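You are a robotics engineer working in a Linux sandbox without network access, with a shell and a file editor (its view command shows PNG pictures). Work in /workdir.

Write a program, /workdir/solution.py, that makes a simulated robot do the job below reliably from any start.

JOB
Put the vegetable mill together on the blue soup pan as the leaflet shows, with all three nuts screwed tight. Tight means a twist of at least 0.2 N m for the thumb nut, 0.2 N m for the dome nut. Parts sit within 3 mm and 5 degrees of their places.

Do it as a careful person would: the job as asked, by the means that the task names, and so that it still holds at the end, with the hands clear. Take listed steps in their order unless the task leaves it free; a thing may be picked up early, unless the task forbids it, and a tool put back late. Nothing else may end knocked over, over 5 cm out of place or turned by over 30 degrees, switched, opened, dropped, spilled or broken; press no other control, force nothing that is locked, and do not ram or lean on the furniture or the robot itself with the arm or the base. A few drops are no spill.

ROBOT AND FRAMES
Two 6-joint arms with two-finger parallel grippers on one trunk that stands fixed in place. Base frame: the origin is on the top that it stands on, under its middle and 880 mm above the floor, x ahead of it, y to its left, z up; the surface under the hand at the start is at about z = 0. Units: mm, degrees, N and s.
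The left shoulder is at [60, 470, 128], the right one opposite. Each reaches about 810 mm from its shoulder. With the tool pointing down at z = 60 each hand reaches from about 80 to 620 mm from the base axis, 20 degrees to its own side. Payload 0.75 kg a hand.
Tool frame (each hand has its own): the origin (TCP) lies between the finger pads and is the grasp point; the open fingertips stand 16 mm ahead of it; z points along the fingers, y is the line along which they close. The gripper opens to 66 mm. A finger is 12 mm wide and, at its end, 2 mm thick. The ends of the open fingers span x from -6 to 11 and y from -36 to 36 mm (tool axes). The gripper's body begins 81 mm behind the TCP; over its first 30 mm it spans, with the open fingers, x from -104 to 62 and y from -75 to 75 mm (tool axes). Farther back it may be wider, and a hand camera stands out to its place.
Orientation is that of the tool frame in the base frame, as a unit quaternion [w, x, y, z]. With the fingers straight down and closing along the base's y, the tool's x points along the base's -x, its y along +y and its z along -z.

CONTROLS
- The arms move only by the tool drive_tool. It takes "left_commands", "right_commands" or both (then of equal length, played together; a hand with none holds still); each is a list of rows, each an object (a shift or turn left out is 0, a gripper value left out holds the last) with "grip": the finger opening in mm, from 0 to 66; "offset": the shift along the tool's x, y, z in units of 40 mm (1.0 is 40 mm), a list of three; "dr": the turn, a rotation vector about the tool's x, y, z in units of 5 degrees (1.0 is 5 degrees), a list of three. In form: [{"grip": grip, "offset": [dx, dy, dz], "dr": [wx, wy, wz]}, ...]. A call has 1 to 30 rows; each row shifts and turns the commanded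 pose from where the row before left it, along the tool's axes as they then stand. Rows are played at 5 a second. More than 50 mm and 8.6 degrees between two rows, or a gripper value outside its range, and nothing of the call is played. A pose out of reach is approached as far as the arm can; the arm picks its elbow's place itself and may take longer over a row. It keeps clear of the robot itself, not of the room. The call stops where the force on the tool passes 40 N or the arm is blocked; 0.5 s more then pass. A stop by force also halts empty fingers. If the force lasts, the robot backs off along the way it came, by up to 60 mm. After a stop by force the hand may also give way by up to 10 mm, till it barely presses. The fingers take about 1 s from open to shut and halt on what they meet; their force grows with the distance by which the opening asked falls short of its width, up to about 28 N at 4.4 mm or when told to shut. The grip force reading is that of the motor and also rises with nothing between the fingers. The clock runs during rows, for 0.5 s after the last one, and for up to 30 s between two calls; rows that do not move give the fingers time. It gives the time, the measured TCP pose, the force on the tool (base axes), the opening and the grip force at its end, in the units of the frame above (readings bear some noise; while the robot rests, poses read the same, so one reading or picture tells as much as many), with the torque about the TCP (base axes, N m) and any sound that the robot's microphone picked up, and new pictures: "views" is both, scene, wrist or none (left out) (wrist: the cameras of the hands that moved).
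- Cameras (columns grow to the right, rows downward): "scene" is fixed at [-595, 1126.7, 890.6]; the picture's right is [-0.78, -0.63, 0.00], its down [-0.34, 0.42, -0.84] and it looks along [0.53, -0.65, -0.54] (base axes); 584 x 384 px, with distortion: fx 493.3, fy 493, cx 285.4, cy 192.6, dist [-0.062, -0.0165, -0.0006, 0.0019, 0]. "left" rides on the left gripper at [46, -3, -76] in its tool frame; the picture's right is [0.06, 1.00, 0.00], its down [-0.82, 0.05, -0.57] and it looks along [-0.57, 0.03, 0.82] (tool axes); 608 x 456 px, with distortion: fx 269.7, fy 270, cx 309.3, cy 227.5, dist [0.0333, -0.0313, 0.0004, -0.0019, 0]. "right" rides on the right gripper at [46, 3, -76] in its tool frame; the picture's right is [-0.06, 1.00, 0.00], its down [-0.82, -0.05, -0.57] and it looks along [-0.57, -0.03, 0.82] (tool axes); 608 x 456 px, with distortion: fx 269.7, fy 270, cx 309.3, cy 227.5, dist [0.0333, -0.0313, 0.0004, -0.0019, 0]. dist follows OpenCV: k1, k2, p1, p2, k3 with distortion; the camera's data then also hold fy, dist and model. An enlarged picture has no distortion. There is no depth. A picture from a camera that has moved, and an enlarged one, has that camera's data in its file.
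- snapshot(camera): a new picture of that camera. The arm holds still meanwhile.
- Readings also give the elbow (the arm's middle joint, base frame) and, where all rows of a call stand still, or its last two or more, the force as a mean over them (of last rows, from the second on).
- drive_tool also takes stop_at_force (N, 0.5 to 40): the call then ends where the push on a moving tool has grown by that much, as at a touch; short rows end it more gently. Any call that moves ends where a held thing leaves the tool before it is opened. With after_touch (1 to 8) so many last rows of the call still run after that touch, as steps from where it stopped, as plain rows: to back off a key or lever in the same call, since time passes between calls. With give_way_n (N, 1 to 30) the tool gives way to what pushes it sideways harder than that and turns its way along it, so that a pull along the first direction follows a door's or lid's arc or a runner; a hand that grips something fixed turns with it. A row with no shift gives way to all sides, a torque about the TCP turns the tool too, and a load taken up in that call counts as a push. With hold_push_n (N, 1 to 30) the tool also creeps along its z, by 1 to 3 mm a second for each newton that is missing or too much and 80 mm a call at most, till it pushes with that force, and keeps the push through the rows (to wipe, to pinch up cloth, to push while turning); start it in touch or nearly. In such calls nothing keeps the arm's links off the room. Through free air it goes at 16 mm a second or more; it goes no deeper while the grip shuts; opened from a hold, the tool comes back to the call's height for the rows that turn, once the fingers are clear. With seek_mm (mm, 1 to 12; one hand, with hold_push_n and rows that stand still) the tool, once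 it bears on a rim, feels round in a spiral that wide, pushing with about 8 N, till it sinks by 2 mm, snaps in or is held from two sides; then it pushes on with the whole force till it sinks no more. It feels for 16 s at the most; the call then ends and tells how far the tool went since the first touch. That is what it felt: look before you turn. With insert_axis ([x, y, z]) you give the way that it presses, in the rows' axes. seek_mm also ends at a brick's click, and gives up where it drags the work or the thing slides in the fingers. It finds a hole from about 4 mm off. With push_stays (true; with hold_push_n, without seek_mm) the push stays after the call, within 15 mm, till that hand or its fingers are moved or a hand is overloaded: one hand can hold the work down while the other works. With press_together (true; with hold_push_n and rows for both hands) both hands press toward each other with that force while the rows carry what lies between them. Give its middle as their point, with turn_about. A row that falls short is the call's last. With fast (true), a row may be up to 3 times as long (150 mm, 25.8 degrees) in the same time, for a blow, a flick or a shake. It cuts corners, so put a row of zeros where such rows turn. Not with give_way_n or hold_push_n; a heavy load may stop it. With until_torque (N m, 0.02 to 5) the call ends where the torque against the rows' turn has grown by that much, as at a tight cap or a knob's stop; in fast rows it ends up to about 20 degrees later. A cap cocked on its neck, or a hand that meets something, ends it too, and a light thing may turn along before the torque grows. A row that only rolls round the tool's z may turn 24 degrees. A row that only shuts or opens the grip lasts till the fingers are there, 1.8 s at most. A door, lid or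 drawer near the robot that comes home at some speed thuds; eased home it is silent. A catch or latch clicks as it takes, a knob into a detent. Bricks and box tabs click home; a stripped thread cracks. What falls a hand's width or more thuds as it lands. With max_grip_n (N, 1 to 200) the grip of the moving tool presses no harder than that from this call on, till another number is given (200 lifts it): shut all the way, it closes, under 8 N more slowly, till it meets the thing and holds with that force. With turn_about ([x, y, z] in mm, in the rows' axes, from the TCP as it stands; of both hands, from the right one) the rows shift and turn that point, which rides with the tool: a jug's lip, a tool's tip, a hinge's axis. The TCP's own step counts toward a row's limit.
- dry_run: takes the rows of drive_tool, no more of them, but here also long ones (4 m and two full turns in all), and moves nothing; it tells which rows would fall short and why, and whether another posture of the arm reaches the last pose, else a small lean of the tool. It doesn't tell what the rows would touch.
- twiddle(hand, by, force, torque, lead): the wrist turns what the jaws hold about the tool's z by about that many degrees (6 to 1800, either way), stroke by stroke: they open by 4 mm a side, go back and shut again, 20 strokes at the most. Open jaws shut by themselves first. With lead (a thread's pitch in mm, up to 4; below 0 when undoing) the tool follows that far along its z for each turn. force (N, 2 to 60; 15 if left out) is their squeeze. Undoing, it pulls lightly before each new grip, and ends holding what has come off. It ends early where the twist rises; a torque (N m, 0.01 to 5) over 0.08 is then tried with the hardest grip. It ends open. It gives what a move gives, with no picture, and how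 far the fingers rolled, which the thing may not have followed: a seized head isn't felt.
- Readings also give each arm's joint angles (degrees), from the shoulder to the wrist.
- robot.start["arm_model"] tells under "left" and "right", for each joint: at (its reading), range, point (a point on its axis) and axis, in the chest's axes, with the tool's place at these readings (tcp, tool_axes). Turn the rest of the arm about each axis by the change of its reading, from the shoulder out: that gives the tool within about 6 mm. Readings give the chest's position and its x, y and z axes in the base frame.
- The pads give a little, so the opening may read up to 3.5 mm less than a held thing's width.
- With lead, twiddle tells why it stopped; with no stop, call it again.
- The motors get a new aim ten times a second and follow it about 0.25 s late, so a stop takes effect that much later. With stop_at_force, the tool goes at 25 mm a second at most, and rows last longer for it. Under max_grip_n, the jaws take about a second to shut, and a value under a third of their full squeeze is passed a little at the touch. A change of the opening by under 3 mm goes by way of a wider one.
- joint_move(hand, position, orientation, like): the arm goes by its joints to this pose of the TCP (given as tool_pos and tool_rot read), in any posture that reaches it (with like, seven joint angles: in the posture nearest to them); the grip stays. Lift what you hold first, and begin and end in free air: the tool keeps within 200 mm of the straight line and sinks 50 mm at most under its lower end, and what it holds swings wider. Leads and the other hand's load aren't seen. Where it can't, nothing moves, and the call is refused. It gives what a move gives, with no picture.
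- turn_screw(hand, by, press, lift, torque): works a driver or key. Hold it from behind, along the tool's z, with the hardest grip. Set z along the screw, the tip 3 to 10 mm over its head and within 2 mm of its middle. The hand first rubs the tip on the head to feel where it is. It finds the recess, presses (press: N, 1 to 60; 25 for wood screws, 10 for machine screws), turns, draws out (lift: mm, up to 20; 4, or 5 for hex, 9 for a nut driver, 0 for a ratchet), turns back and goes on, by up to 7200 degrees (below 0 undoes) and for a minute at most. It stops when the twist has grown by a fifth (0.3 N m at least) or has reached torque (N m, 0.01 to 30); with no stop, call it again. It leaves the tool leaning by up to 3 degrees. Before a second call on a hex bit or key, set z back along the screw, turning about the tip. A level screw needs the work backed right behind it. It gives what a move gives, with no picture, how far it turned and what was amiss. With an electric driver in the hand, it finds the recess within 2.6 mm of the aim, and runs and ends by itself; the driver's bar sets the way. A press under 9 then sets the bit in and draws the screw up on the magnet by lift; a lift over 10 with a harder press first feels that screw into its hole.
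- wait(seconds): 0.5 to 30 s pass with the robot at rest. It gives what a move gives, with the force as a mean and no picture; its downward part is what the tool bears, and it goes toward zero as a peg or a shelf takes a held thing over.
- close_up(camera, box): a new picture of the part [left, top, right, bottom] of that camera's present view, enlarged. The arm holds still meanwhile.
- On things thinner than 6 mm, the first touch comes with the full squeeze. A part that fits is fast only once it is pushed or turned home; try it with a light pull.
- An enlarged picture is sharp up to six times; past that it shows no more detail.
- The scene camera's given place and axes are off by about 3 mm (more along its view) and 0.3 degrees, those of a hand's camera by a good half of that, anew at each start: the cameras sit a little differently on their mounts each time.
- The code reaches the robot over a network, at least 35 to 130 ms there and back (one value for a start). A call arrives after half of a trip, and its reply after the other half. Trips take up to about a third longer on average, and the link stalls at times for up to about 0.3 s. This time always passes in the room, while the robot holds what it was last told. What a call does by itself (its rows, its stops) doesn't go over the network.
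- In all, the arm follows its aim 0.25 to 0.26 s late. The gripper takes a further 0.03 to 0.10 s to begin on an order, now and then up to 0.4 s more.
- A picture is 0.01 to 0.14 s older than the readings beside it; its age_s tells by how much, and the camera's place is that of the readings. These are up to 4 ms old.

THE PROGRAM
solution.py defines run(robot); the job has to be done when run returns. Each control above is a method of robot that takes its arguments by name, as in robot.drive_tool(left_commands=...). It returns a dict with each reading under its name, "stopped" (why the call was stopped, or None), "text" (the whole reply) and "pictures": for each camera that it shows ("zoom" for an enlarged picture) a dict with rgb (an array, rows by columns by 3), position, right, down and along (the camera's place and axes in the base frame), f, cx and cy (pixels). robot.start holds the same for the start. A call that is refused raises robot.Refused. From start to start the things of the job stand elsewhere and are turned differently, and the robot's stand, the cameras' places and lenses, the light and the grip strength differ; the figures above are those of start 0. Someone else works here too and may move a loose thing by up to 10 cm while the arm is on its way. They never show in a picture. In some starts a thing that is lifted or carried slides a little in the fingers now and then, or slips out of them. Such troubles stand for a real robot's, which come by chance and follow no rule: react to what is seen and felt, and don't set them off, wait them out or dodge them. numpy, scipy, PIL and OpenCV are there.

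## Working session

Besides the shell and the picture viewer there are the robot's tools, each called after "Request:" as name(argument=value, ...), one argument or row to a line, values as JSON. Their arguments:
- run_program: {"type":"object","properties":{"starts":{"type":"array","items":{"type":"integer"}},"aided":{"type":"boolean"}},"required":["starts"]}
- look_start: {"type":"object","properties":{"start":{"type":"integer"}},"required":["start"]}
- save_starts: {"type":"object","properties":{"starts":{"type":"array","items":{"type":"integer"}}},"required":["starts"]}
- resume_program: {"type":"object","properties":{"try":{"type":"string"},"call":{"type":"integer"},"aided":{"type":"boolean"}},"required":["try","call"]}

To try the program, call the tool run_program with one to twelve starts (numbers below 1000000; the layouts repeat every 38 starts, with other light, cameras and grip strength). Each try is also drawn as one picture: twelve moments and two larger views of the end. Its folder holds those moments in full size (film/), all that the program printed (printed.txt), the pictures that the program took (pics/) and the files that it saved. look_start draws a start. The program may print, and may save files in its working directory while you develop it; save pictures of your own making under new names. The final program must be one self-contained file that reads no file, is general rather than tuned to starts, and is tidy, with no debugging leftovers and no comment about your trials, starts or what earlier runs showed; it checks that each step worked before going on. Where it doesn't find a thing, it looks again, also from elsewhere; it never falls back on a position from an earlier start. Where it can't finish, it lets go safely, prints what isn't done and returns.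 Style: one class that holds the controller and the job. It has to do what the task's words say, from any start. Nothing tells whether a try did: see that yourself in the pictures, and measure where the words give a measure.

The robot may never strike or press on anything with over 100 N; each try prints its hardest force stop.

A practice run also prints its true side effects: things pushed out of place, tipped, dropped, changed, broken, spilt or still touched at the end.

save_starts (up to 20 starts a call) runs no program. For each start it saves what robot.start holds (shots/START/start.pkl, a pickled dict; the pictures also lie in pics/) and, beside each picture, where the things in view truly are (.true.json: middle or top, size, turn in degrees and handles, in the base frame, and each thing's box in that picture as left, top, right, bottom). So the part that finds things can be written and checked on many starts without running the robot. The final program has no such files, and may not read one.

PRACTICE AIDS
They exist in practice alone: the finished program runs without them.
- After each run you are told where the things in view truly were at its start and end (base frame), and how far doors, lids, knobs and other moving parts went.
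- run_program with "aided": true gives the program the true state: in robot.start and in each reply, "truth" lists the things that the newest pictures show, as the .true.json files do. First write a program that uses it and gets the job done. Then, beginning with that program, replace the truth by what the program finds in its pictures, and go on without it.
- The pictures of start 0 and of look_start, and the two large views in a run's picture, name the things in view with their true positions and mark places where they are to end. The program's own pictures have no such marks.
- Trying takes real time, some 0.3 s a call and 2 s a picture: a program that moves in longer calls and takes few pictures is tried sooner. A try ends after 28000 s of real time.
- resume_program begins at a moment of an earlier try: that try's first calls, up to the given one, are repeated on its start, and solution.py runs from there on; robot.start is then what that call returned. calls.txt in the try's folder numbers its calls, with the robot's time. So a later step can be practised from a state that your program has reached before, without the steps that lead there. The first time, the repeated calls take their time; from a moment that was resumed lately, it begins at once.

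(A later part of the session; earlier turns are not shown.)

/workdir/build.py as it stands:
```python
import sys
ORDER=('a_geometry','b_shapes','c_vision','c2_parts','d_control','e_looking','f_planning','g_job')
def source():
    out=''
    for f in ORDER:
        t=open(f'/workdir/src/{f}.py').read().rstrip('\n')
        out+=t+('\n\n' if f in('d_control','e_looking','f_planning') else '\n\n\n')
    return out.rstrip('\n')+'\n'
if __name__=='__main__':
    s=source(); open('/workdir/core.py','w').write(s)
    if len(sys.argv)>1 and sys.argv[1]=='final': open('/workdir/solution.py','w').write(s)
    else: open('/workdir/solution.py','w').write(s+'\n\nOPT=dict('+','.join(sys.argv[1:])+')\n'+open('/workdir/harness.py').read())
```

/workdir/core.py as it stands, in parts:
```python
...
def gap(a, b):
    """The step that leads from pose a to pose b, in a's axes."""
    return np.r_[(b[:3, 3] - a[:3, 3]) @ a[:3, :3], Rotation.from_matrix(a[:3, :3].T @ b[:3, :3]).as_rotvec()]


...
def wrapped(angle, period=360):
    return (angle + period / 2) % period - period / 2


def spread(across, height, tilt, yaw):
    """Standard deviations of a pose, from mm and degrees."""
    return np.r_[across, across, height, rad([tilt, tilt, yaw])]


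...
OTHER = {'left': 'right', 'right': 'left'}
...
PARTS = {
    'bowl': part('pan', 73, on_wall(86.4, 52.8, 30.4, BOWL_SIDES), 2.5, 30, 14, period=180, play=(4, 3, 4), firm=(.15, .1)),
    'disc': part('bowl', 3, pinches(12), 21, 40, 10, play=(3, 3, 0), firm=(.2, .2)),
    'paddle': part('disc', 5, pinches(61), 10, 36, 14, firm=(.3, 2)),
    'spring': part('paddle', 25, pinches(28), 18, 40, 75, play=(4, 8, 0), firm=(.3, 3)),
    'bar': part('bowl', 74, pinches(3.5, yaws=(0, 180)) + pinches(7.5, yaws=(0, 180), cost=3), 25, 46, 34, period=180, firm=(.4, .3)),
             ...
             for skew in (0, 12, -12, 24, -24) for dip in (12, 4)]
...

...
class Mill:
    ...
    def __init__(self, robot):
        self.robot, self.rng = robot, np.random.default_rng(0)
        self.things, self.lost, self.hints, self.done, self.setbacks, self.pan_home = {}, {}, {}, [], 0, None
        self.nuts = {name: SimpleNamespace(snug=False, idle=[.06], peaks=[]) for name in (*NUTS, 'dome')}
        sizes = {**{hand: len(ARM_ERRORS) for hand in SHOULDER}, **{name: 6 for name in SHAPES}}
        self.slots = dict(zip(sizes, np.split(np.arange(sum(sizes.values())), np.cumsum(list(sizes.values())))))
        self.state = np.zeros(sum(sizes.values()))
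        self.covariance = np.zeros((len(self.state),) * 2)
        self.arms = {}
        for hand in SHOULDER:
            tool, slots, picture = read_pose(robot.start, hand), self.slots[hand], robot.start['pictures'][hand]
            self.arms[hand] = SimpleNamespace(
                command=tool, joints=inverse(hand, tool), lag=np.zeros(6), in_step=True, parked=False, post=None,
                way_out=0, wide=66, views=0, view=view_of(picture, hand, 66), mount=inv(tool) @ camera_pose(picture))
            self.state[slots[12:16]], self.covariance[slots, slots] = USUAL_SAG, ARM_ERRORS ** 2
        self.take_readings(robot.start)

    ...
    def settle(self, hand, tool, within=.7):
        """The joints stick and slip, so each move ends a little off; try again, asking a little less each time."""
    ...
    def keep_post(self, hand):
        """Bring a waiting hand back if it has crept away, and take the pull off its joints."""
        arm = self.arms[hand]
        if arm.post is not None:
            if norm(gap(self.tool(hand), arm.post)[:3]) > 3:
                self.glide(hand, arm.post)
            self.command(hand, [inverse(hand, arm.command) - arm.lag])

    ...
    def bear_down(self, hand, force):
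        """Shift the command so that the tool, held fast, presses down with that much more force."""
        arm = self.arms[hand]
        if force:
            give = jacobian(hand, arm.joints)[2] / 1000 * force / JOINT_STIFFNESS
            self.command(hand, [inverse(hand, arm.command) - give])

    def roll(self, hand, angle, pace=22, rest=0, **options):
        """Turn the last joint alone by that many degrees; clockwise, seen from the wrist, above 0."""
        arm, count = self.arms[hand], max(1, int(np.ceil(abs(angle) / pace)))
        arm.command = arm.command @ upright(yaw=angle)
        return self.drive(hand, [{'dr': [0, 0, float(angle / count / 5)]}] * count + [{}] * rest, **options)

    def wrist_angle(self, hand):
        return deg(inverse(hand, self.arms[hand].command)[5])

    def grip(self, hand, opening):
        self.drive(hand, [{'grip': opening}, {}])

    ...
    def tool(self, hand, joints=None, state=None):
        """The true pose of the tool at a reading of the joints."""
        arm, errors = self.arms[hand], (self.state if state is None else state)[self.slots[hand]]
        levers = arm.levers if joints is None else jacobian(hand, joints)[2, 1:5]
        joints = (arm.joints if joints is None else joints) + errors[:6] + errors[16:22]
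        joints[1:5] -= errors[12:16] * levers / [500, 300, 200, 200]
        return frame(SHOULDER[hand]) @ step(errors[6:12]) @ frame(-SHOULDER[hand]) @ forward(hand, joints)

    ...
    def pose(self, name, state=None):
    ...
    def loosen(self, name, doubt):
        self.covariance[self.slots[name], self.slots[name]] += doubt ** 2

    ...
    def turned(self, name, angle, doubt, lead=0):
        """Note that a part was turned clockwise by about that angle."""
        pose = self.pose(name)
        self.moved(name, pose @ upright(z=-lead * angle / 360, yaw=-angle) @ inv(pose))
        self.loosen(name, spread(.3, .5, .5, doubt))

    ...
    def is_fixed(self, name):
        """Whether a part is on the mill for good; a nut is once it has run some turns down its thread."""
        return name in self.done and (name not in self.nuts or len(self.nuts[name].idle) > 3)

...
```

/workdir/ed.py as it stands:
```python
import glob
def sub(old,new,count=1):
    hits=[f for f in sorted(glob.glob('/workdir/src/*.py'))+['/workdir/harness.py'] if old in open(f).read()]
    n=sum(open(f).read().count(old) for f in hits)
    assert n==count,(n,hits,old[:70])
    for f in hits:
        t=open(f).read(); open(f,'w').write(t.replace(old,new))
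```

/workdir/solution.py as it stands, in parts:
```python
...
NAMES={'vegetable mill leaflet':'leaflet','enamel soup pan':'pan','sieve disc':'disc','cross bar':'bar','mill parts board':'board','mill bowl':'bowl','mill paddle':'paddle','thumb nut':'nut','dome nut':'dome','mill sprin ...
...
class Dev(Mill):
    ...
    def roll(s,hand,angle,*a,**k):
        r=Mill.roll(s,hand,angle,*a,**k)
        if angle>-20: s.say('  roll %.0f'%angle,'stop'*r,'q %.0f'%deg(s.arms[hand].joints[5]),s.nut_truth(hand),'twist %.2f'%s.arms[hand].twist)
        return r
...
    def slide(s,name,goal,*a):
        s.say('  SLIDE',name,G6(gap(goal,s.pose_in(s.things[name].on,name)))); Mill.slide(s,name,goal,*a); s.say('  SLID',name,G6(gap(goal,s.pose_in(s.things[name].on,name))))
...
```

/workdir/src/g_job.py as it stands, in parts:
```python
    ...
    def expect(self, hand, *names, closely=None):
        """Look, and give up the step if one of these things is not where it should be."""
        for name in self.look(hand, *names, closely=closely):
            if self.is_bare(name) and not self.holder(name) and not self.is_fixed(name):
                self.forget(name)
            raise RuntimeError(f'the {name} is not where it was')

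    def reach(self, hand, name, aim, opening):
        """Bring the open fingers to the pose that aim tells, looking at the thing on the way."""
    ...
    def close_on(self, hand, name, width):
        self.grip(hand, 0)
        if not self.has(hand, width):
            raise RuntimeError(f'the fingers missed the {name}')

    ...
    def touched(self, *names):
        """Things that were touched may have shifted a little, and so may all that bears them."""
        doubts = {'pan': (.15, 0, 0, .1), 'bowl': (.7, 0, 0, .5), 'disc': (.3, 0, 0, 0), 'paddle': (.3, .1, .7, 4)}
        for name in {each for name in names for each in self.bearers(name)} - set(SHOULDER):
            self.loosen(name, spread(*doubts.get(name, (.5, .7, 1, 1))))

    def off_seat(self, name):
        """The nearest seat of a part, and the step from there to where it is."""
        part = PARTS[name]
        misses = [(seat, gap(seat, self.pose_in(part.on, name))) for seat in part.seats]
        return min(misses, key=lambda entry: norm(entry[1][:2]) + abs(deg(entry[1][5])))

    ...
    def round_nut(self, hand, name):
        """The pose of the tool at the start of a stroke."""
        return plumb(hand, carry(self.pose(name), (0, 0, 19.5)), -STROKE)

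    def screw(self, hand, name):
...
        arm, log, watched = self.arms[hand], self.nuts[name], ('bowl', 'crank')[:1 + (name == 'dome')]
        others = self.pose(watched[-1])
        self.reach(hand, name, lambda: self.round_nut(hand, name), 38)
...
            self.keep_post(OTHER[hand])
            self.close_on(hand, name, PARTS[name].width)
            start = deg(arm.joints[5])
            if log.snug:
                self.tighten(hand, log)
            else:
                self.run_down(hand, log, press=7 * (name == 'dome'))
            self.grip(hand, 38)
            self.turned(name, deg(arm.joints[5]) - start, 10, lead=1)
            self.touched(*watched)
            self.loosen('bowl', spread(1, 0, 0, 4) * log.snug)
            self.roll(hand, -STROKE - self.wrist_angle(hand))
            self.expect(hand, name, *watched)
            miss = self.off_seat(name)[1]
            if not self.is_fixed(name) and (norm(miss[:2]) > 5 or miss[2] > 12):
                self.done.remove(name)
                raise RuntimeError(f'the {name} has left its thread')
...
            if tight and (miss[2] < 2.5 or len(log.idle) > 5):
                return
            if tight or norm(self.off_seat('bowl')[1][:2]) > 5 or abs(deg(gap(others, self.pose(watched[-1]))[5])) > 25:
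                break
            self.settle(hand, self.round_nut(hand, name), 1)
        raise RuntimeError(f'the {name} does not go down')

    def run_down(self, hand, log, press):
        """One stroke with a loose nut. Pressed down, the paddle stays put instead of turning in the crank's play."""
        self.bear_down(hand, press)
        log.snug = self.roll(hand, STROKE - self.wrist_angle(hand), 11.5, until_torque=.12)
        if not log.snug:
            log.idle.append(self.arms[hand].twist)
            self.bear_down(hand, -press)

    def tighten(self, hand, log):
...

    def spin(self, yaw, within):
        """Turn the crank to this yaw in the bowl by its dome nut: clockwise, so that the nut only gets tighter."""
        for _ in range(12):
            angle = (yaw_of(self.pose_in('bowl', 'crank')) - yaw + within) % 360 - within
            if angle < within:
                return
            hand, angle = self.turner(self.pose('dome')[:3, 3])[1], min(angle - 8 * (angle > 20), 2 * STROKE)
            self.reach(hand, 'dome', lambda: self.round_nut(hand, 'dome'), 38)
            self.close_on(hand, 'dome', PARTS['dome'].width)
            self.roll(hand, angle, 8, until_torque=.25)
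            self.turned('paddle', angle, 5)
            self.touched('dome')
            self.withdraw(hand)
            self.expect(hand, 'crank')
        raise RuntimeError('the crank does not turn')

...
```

Request:
resume_program(
  try="042_start50",
  call=768,
  aided=true,
)

```text
start 50: the program ran to its end; ended at 1166 s after 134 calls; force stops 0; side effects: none; picture: runs/045_start50/film.png
truly, at the start (base frame, mm): enamel soup pan middle [360.0, 120.0, 43.0], turned -90.0 degrees; mill bowl middle [376.0, 413.0, 47.0], turned -171.0 degrees; sieve disc middle [288.0, -80.0, 18.0], turned 90.0 degrees; mill paddle middle [432.0, -80.0, 62.0], turned 90.0 degrees; mill spring middle [475.0, -238.0, 29.0], turned 90.0 degrees; cross bar middle [360.0, -183.0, 25.0], turned 0.0 degrees; mill crank middle [267.0, -238.0, 34.0], turned -180.0 degrees; thumb nut middle [175.0, -134.0, 8.0], turned 106.0 degrees; thumb nut middle [60.0, -77.0, 8.0], turned 101.0 degrees; dome nut middle [336.0, -238.0, 19.0], turned 90.0 degrees; mill parts board middle [360.0, -138.0, 13.0], turned -90.0 degrees; switch middle [552.0, -332.0, 22.0], turned to -7.0 degrees (shut -7.0, open 7.0); vegetable mill leaflet middle [367.0, -498.0, 133.0], turned -95.0 degrees; lid middle [669.0, -320.0, 120.0], turned to -0.0 degrees (shut 0.0, open 88.0); switch middle [614.0, 142.0, 20.0], turned to -7.0 degrees (shut -7.0, open 7.0); reamer middle [670.0, -60.0, 171.0], turned to 0.0 degrees (shut 0.0, open 90.0)
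truly, at the end (base frame, mm): enamel soup pan middle [338.0, 156.0, 43.0], turned -88.0 degrees; mill bowl middle [295.0, 158.0, 120.0], turned -93.0 degrees; sieve disc middle [338.0, 154.0, 85.0], turned 110.0 degrees; mill paddle middle [338.0, 154.0, 131.0], turned -133.0 degrees; mill spring middle [337.0, 154.0, 126.0], turned 50.0 degrees; cross bar middle [338.0, 154.0, 151.0], turned 87.0 degrees; mill crank middle [316.0, 128.0, 183.0], turned -131.0 degrees; thumb nut middle [344.0, 263.0, 163.0], turned 88.0 degrees; thumb nut middle [332.0, 47.0, 163.0], turned 146.0 degrees; dome nut middle [338.0, 153.0, 179.0], turned 169.0 degrees; mill parts board middle [360.0, -138.0, 13.0], turned -90.0 degrees; switch middle [614.0, 142.0, 20.0], turned to -7.0 degrees (shut -7.0, open 7.0); raclette pan middle [644.0, 214.0, 47.0], turned -90.0 degrees; third upper bench drawer from the left middle [163.0, -67.0, -126.0], slid to 0.0 (shut 0.0, open 405.0); raclette pan middle [644.0, 326.0, 47.0], turned -90.0 degrees; raclette grill middle [690.0, 270.0, 59.0], turned -90.0 degrees
truly, parts that move: switch turns from -7 (shut) to 7 (open) degrees: -7 at the start, -7 to -7 on the way, -7 at the end; lid turns from 0 (shut) to 88 (open) degrees: -0 at the start, -0 to -0 on the way, -0 at the end; switch turns from -7 (shut) to 7 (open) degrees: -7 at the start, -7 to -7 on the way, -7 at the end; reamer turns from 0 (shut) to 90 (open) degrees: 0 at the start, 0 to 0 on the way, 0 at the end; switch turns from -7 (shut) to 7 (open) degrees: -7 at the start, -7 to -7 on the way, -7 at the end; third upper bench drawer from the left slides from 0 (shut) to 405 (open) mm: 0 at the start, 0 to 0 on the way, 0 at the end
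```

```bash
cd /workdir; grep -E " TR |TIGHT|closed|Trace|Error|room|post \(.*\(.*\(" runs/045_start50/out.txt | cut -c1-110 | sed 's/TR //'
```

```text
768 room 0 13.93142245745953 0.0
768 room -10 13.211919701164678 0.0
768 room -16 11.0166630878679 0.0
768 room -20 7.824415389757478 0.0
768 room -24 4.59976940941559 0.0
768 post (307.7 100.1 190.6) (0.13 0.16 0.98) (0.60 0.78 -0.21)
781   closed dome 24.8
783 o0 z171 t5/0 rel -80 p-130 F(3 -2 25) z189.8 op 24.8 tw 0.02
792   closed dome 24.4
794 o0 z170 t3/0 rel -42 p-129 F(3 -1 18) z188.6 op 24.3 tw 0.05
802   closed dome 24.0
804 o2 z169 t0/0 rel 42 p-129 F(-2 1 -1) z187.8 op 23.3 tw -0.01
815   closed dome 23.2
816 o2 z169 t1/0 rel 42 p-133 F(2 -2 5) z187.4 op 23.2 tw 0.05
817 o1 z169 t1/0 rel 41 p-135 F(1 0 4) z187.4 op 23.2 tw 0.11
818 o1 z169 t1/0 rel 37 p-135 F(0 -1 4) z187.4 op 23.1 tw 0.13
819 o2 z169 t1/0 rel 34 p-136 F(1 0 5) z187.3 op 23.1 tw 0.13
820 o1 z169 t1/0 rel 30 p-136 F(0 0 4) z187.3 op 23.1 tw 0.15
821 o1 z169 t0/0 rel 26 p-136 F(0 -1 6) z187.1 op 23.1 tw 0.16
822 o1 z169 t0/0 rel 22 p-136 F(1 0 5) z187.1 op 23.1 tw 0.17
823 o1 z169 t0/0 rel 18 p-136 F(0 1 4) z187.0 op 23.1 tw 0.19
824 o1 z169 t0/0 rel 14 p-136 F(1 1 5) z187.0 op 23.1 tw 0.17
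825 o2 z169 t0/0 rel 11 p-137 F(0 -0 5) z186.9 op 23.1 tw 0.22
826 o2 z169 t0/0 rel 7 p-137 F(1 -2 7) z186.9 op 23.1 tw 0.23
827 o2 z169 t0/0 rel 3 p-137 F(1 -0 5) z187.0 op 23.1 tw 0.24
833   closed dome 23.3
834 o1 z170 t2/0 rel 2 p-136 F(2 -2 0) z191.0 op 23.3 tw 0.14
835 o1 z170 t2/0 rel 2 p-139 F(5 -5 -0) z191.0 op 23.4 tw 0.32
836 o1 z170 t2/0 rel 1 p-141 F(5 -6 0) z191.1 op 23.4 tw 0.38
837 o2 z170 t1/0 rel 1 p-142 F(5 -5 -0) z191.4 op 23.6 tw 0.50
845   closed dome 23.4
846 o2 z169 t2/0 rel 1 p-134 F(-4 6 0) z190.8 op 23.4 tw 0.13
847 o1 z169 t2/0 rel -2 p-135 F(-2 4 2) z190.6 op 23.4 tw 0.20
848 o2 z169 t2/0 rel -5 p-136 F(-6 8 1) z190.7 op 23.4 tw 0.22
849 o1 z169 t2/0 rel -8 p-136 F(-5 6 0) z190.6 op 23.4 tw 0.26
850 o2 z169 t2/0 rel -11 p-137 F(-2 4 3) z190.5 op 23.4 tw 0.24
851 o2 z169 t2/0 rel -15 p-137 F(-5 6 -0) z190.5 op 23.4 tw 0.25
852 o2 z169 t2/0 rel -19 p-137 F(-2 3 2) z190.5 op 23.4 tw 0.23
853 o1 z169 t2/0 rel -23 p-137 F(-3 4 3) z190.4 op 23.4 tw 0.27
854 o2 z169 t2/0 rel -26 p-138 F(-3 4 4) z190.4 op 23.4 tw 0.28
855 o2 z169 t2/0 rel -30 p-138 F(-2 2 4) z190.4 op 23.4 tw 0.33
856 o2 z169 t2/0 rel -33 p-138 F(-2 4 4) z190.4 op 23.4 tw 0.29
857 o1 z169 t2/0 rel -37 p-138 F(-4 4 4) z190.3 op 23.4 tw 0.32
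865   closed dome 24.2
866 o2 z170 t2/0 rel -37 p-135 F(2 0 -1) z191.6 op 24.2 tw 0.19
867 o2 z170 t2/0 rel -37 p-138 F(0 -2 -3) z191.8 op 24.2 tw 0.33
868 o2 z170 t2/1 rel -38 p-140 F(3 -3 0) z192.0 op 24.2 tw 0.44
869 o2 z170 t2/1 rel -39 p-140 F(2 -1 -3) z192.1 op 24.4 tw 0.43
870 o2 z170 t2/1 rel -39 p-140 F(2 -4 -2) z192.2 op 24.6 tw 0.43
871 o2 z170 t1/0 rel -39 p-134 F(2 -1 -2) z192.3 op 23.2 tw 0.09
872 o2 z171 t1/0 rel -39 p-134 F(0 0 -4) z192.4 op 22.9 tw 0.19
873 o2 z171 t1/1 rel -39 p-134 F(-1 0 -5) z192.7 op 22.6 tw 0.20
874 o2 z171 t0/1 rel -39 p-135 F(2 -3 -3) z192.9 op 22.6 tw 0.27
875 o2 z171 t0/1 rel -40 p-135 F(0 -3 -2) z193.0 op 22.6 tw 0.29
876 o2 z171 t1/1 rel -40 p-124 F(-0 -1 -7) z193.3 op 17.7 tw -0.03
877 o2 z171 t1/1 rel -40 p-125 F(1 -2 -7) z193.4 op 17.2 tw 0.02
887   closed dome 24.5
888 o2 z169 t1/0 rel -40 p-130 F(4 -4 -0) z187.7 op 24.5 tw 0.10
889 o2 z169 t1/0 rel -41 p-133 F(5 -5 0) z187.7 op 24.5 tw 0.15
890 o2 z169 t1/0 rel -41 p-136 F(6 -7 0) z188.0 op 24.5 tw 0.33
891 o2 z169 t1/0 rel -43 p-137 F(7 -7 2) z187.6 op 24.5 tw 0.33
892 o2 z169 t1/0 rel -47 p-137 F(3 -3 -0) z187.7 op 24.5 tw 0.36
893 o2 z169 t1/0 rel -51 p-137 F(2 -3 0) z187.9 op 24.5 tw 0.31
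894 o2 z170 t1/0 rel -55 p-137 F(2 -3 1) z188.1 op 24.5 tw 0.33
895 o2 z170 t1/0 rel -56 p-138 F(0 -0 -3) z188.4 op 24.8 tw 0.32
896 o2 z170 t1/0 rel -57 p-138 F(4 -5 0) z188.3 op 24.8 tw 0.36
897 o3 z170 t1/0 rel -57 p-139 F(3 -3 -2) z188.3 op 24.9 tw 0.30
898 o2 z169 t0/0 rel -57 p-139 F(7 -6 0) z187.6 op 24.8 tw 0.26
899 o3 z169 t1/0 rel -57 p-139 F(2 -1 -0) z187.7 op 24.6 tw 0.22
902 o2 z169 t0/0 rel -58 p-133 F(3 -2 -2) z188.4 op 37.6
```

```bash
cd /workdir; cat > e1.py <<'E'
from ed import sub
import re
s=open('src/g_job.py').read()
a=s.index('    def screw(self'); b=s.index('    def spin(self')
new='''    def screw(self, hand, name):
        """Run a nut down, stroke by stroke. A nut may bind before it is tight, so it has to bear more than the twist
        asked for in several grips."""
        arm, log, watched = self.arms[hand], self.nuts[name], ('bowl', 'crank')[:1 + (name == 'dome')]
        others = self.pose(watched[-1])
        self.reach(hand, name, lambda: self.round_nut(hand, name), 38)
        for _ in range(20):
            self.keep_post(OTHER[hand])
            self.close_on(hand, name, PARTS[name].width)
            start = deg(arm.joints[5])
            if log.snug:
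                self.tighten(hand, log)
            else:
                self.run_down(hand, log, press=7 * (name == 'dome'))
            self.grip(hand, 38)
            self.turned(name, deg(arm.joints[5]) - start, 10, lead=1)
            self.touched(*watched)
            self.loosen('bowl', spread(1, 0, 0, 4) * log.snug)
            self.roll(hand, -STROKE - self.wrist_angle(hand))
            self.expect(hand, name, *watched)
            miss = self.off_seat(name)[1]
            if not self.is_fixed(name) and (norm(miss[:2]) > 5 or miss[2] > 12):
                self.done.remove(name)
                raise RuntimeError(f'the {name} has left its thread')
            tight = sum(peak > .8 * TIGHT for peak in log.peaks) >= GRIPS and sorted(log.peaks)[-2] > TIGHT
            if tight and (miss[2] < 2.5 or len(log.idle) > 5):
                return
            if tight or norm(self.off_seat('bowl')[1][:2]) > 5 or abs(deg(gap(others, self.pose(watched[-1]))[5])) > 25:
                break
            self.settle(hand, self.round_nut(hand, name), 1)
        raise RuntimeError(f'the {name} does not go down')

    def run_down(self, hand, log, press):
        """One stroke with a loose nut. Pressed down, the paddle stays put instead of turning in the crank's play."""
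        self.bear_down(hand, press)
        log.snug = self.roll(hand, STROKE - self.wrist_angle(hand), 11.5, until_torque=.12)
        if not log.snug:
            log.idle.append(self.arms[hand].twist)
            self.bear_down(hand, -press)

    def tighten(self, hand, log):
        """Turn a snug nut on in small steps, until it holds or the fingers slip; note the most twist beyond friction."""
        arm, peak = self.arms[hand], 0
        self.bear_down(hand, 3)
        opening = arm.opening
        for _ in range(12):
            self.roll(hand, 4, rest=2)
            peak = max(peak, arm.twist - np.median(log.idle))
            if peak > 1.9 * TIGHT or abs(arm.opening - opening) > .8:
                break
        self.bear_down(hand, -3)
        log.peaks.append(peak)
        log.snug = peak > .09

'''
open('src/g_job.py','w').write(s[:a]+new+s[b:])
sub("SimpleNamespace(idle=[.06], twists=[0, 0, 0], snug=False)","SimpleNamespace(snug=False, idle=[.06], peaks=[])")
sub("STROKE, TIGHT = 160, .2","STROKE, GRIPS, TIGHT = 160, 5, .2")
sub("""'twist %.2f'%s.arms[hand].twist)
""","""s.nut_truth(hand),'twist %.2f'%s.arms[hand].twist)
""")
sub("""    def slide(s,name""","""    def nut_truth(s,hand):
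        L=getattr(s,'newest',None) or []; T={NAMES.get(x['name']):x for x in L}; at=s.tool(hand)[:3,3]
        N=[x for x in L if 'nut' in x['name'] and norm(x['centre'][:2]-at[:2])<15]; base='paddle' if N and 'dome' in N[0]['name'] else 'bowl'
        tail='Fz%.0f op%.1f'%(s.__dict__['f_'+hand][2],s.arms[hand].opening)
        if not N or base not in T: return '- '+tail
        return 'rel%d/z%d/y%d%s '%(wrapped(N[0]['yaw']-T[base]['yaw']),N[0]['foot_top_z'][0],T[base]['yaw'],'/o%d'%wrapped(T['crank']['yaw']-T[base]['yaw'],90) if base=='paddle' and 'crank' in T else '')+tail
    def slide(s,name""")
E
python3 e1.py; python3 build.py bad=12; python3 -m pyflakes core.py 2>/dev/null | head; python3 -c "
import resource,solution;print(resource.getrusage(0).ru_maxrss//1024,'MB')"
cat > mem.sh <<'E'
#!/bin/bash
while true; do echo "$(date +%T) $(free -m | awk '/Mem/{print $3,$7}') $(ps -eo rss,comm | awk '/python/{printf "%d ",$1/1024}')"; sleep 60; done > /workdir/mem.txt
E
chmod +x mem.sh; (setsid nohup ./mem.sh >/dev/null 2>&1 &) ; grep -n "def nut_truth" -A3 solution.py | head -5
```

```text
81 MB
1901:    def nut_truth(s,hand):
1902-        L=getattr(s,'newest',None) or []; T={NAMES.get(x['name']):x for x in L}; at=s.tool(hand)[:3,3]
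1903-        N=[x for x in L if 'nut' in x['name'] and norm(x['centre'][:2]-at[:2])<15]; base='paddle' if N and 'dome' in N[0]['name'] else 'bowl'
1904-        tail='Fz%.0f op%.1f'%(s.__dict__['f_'+hand][2],s.arms[hand].opening)
```

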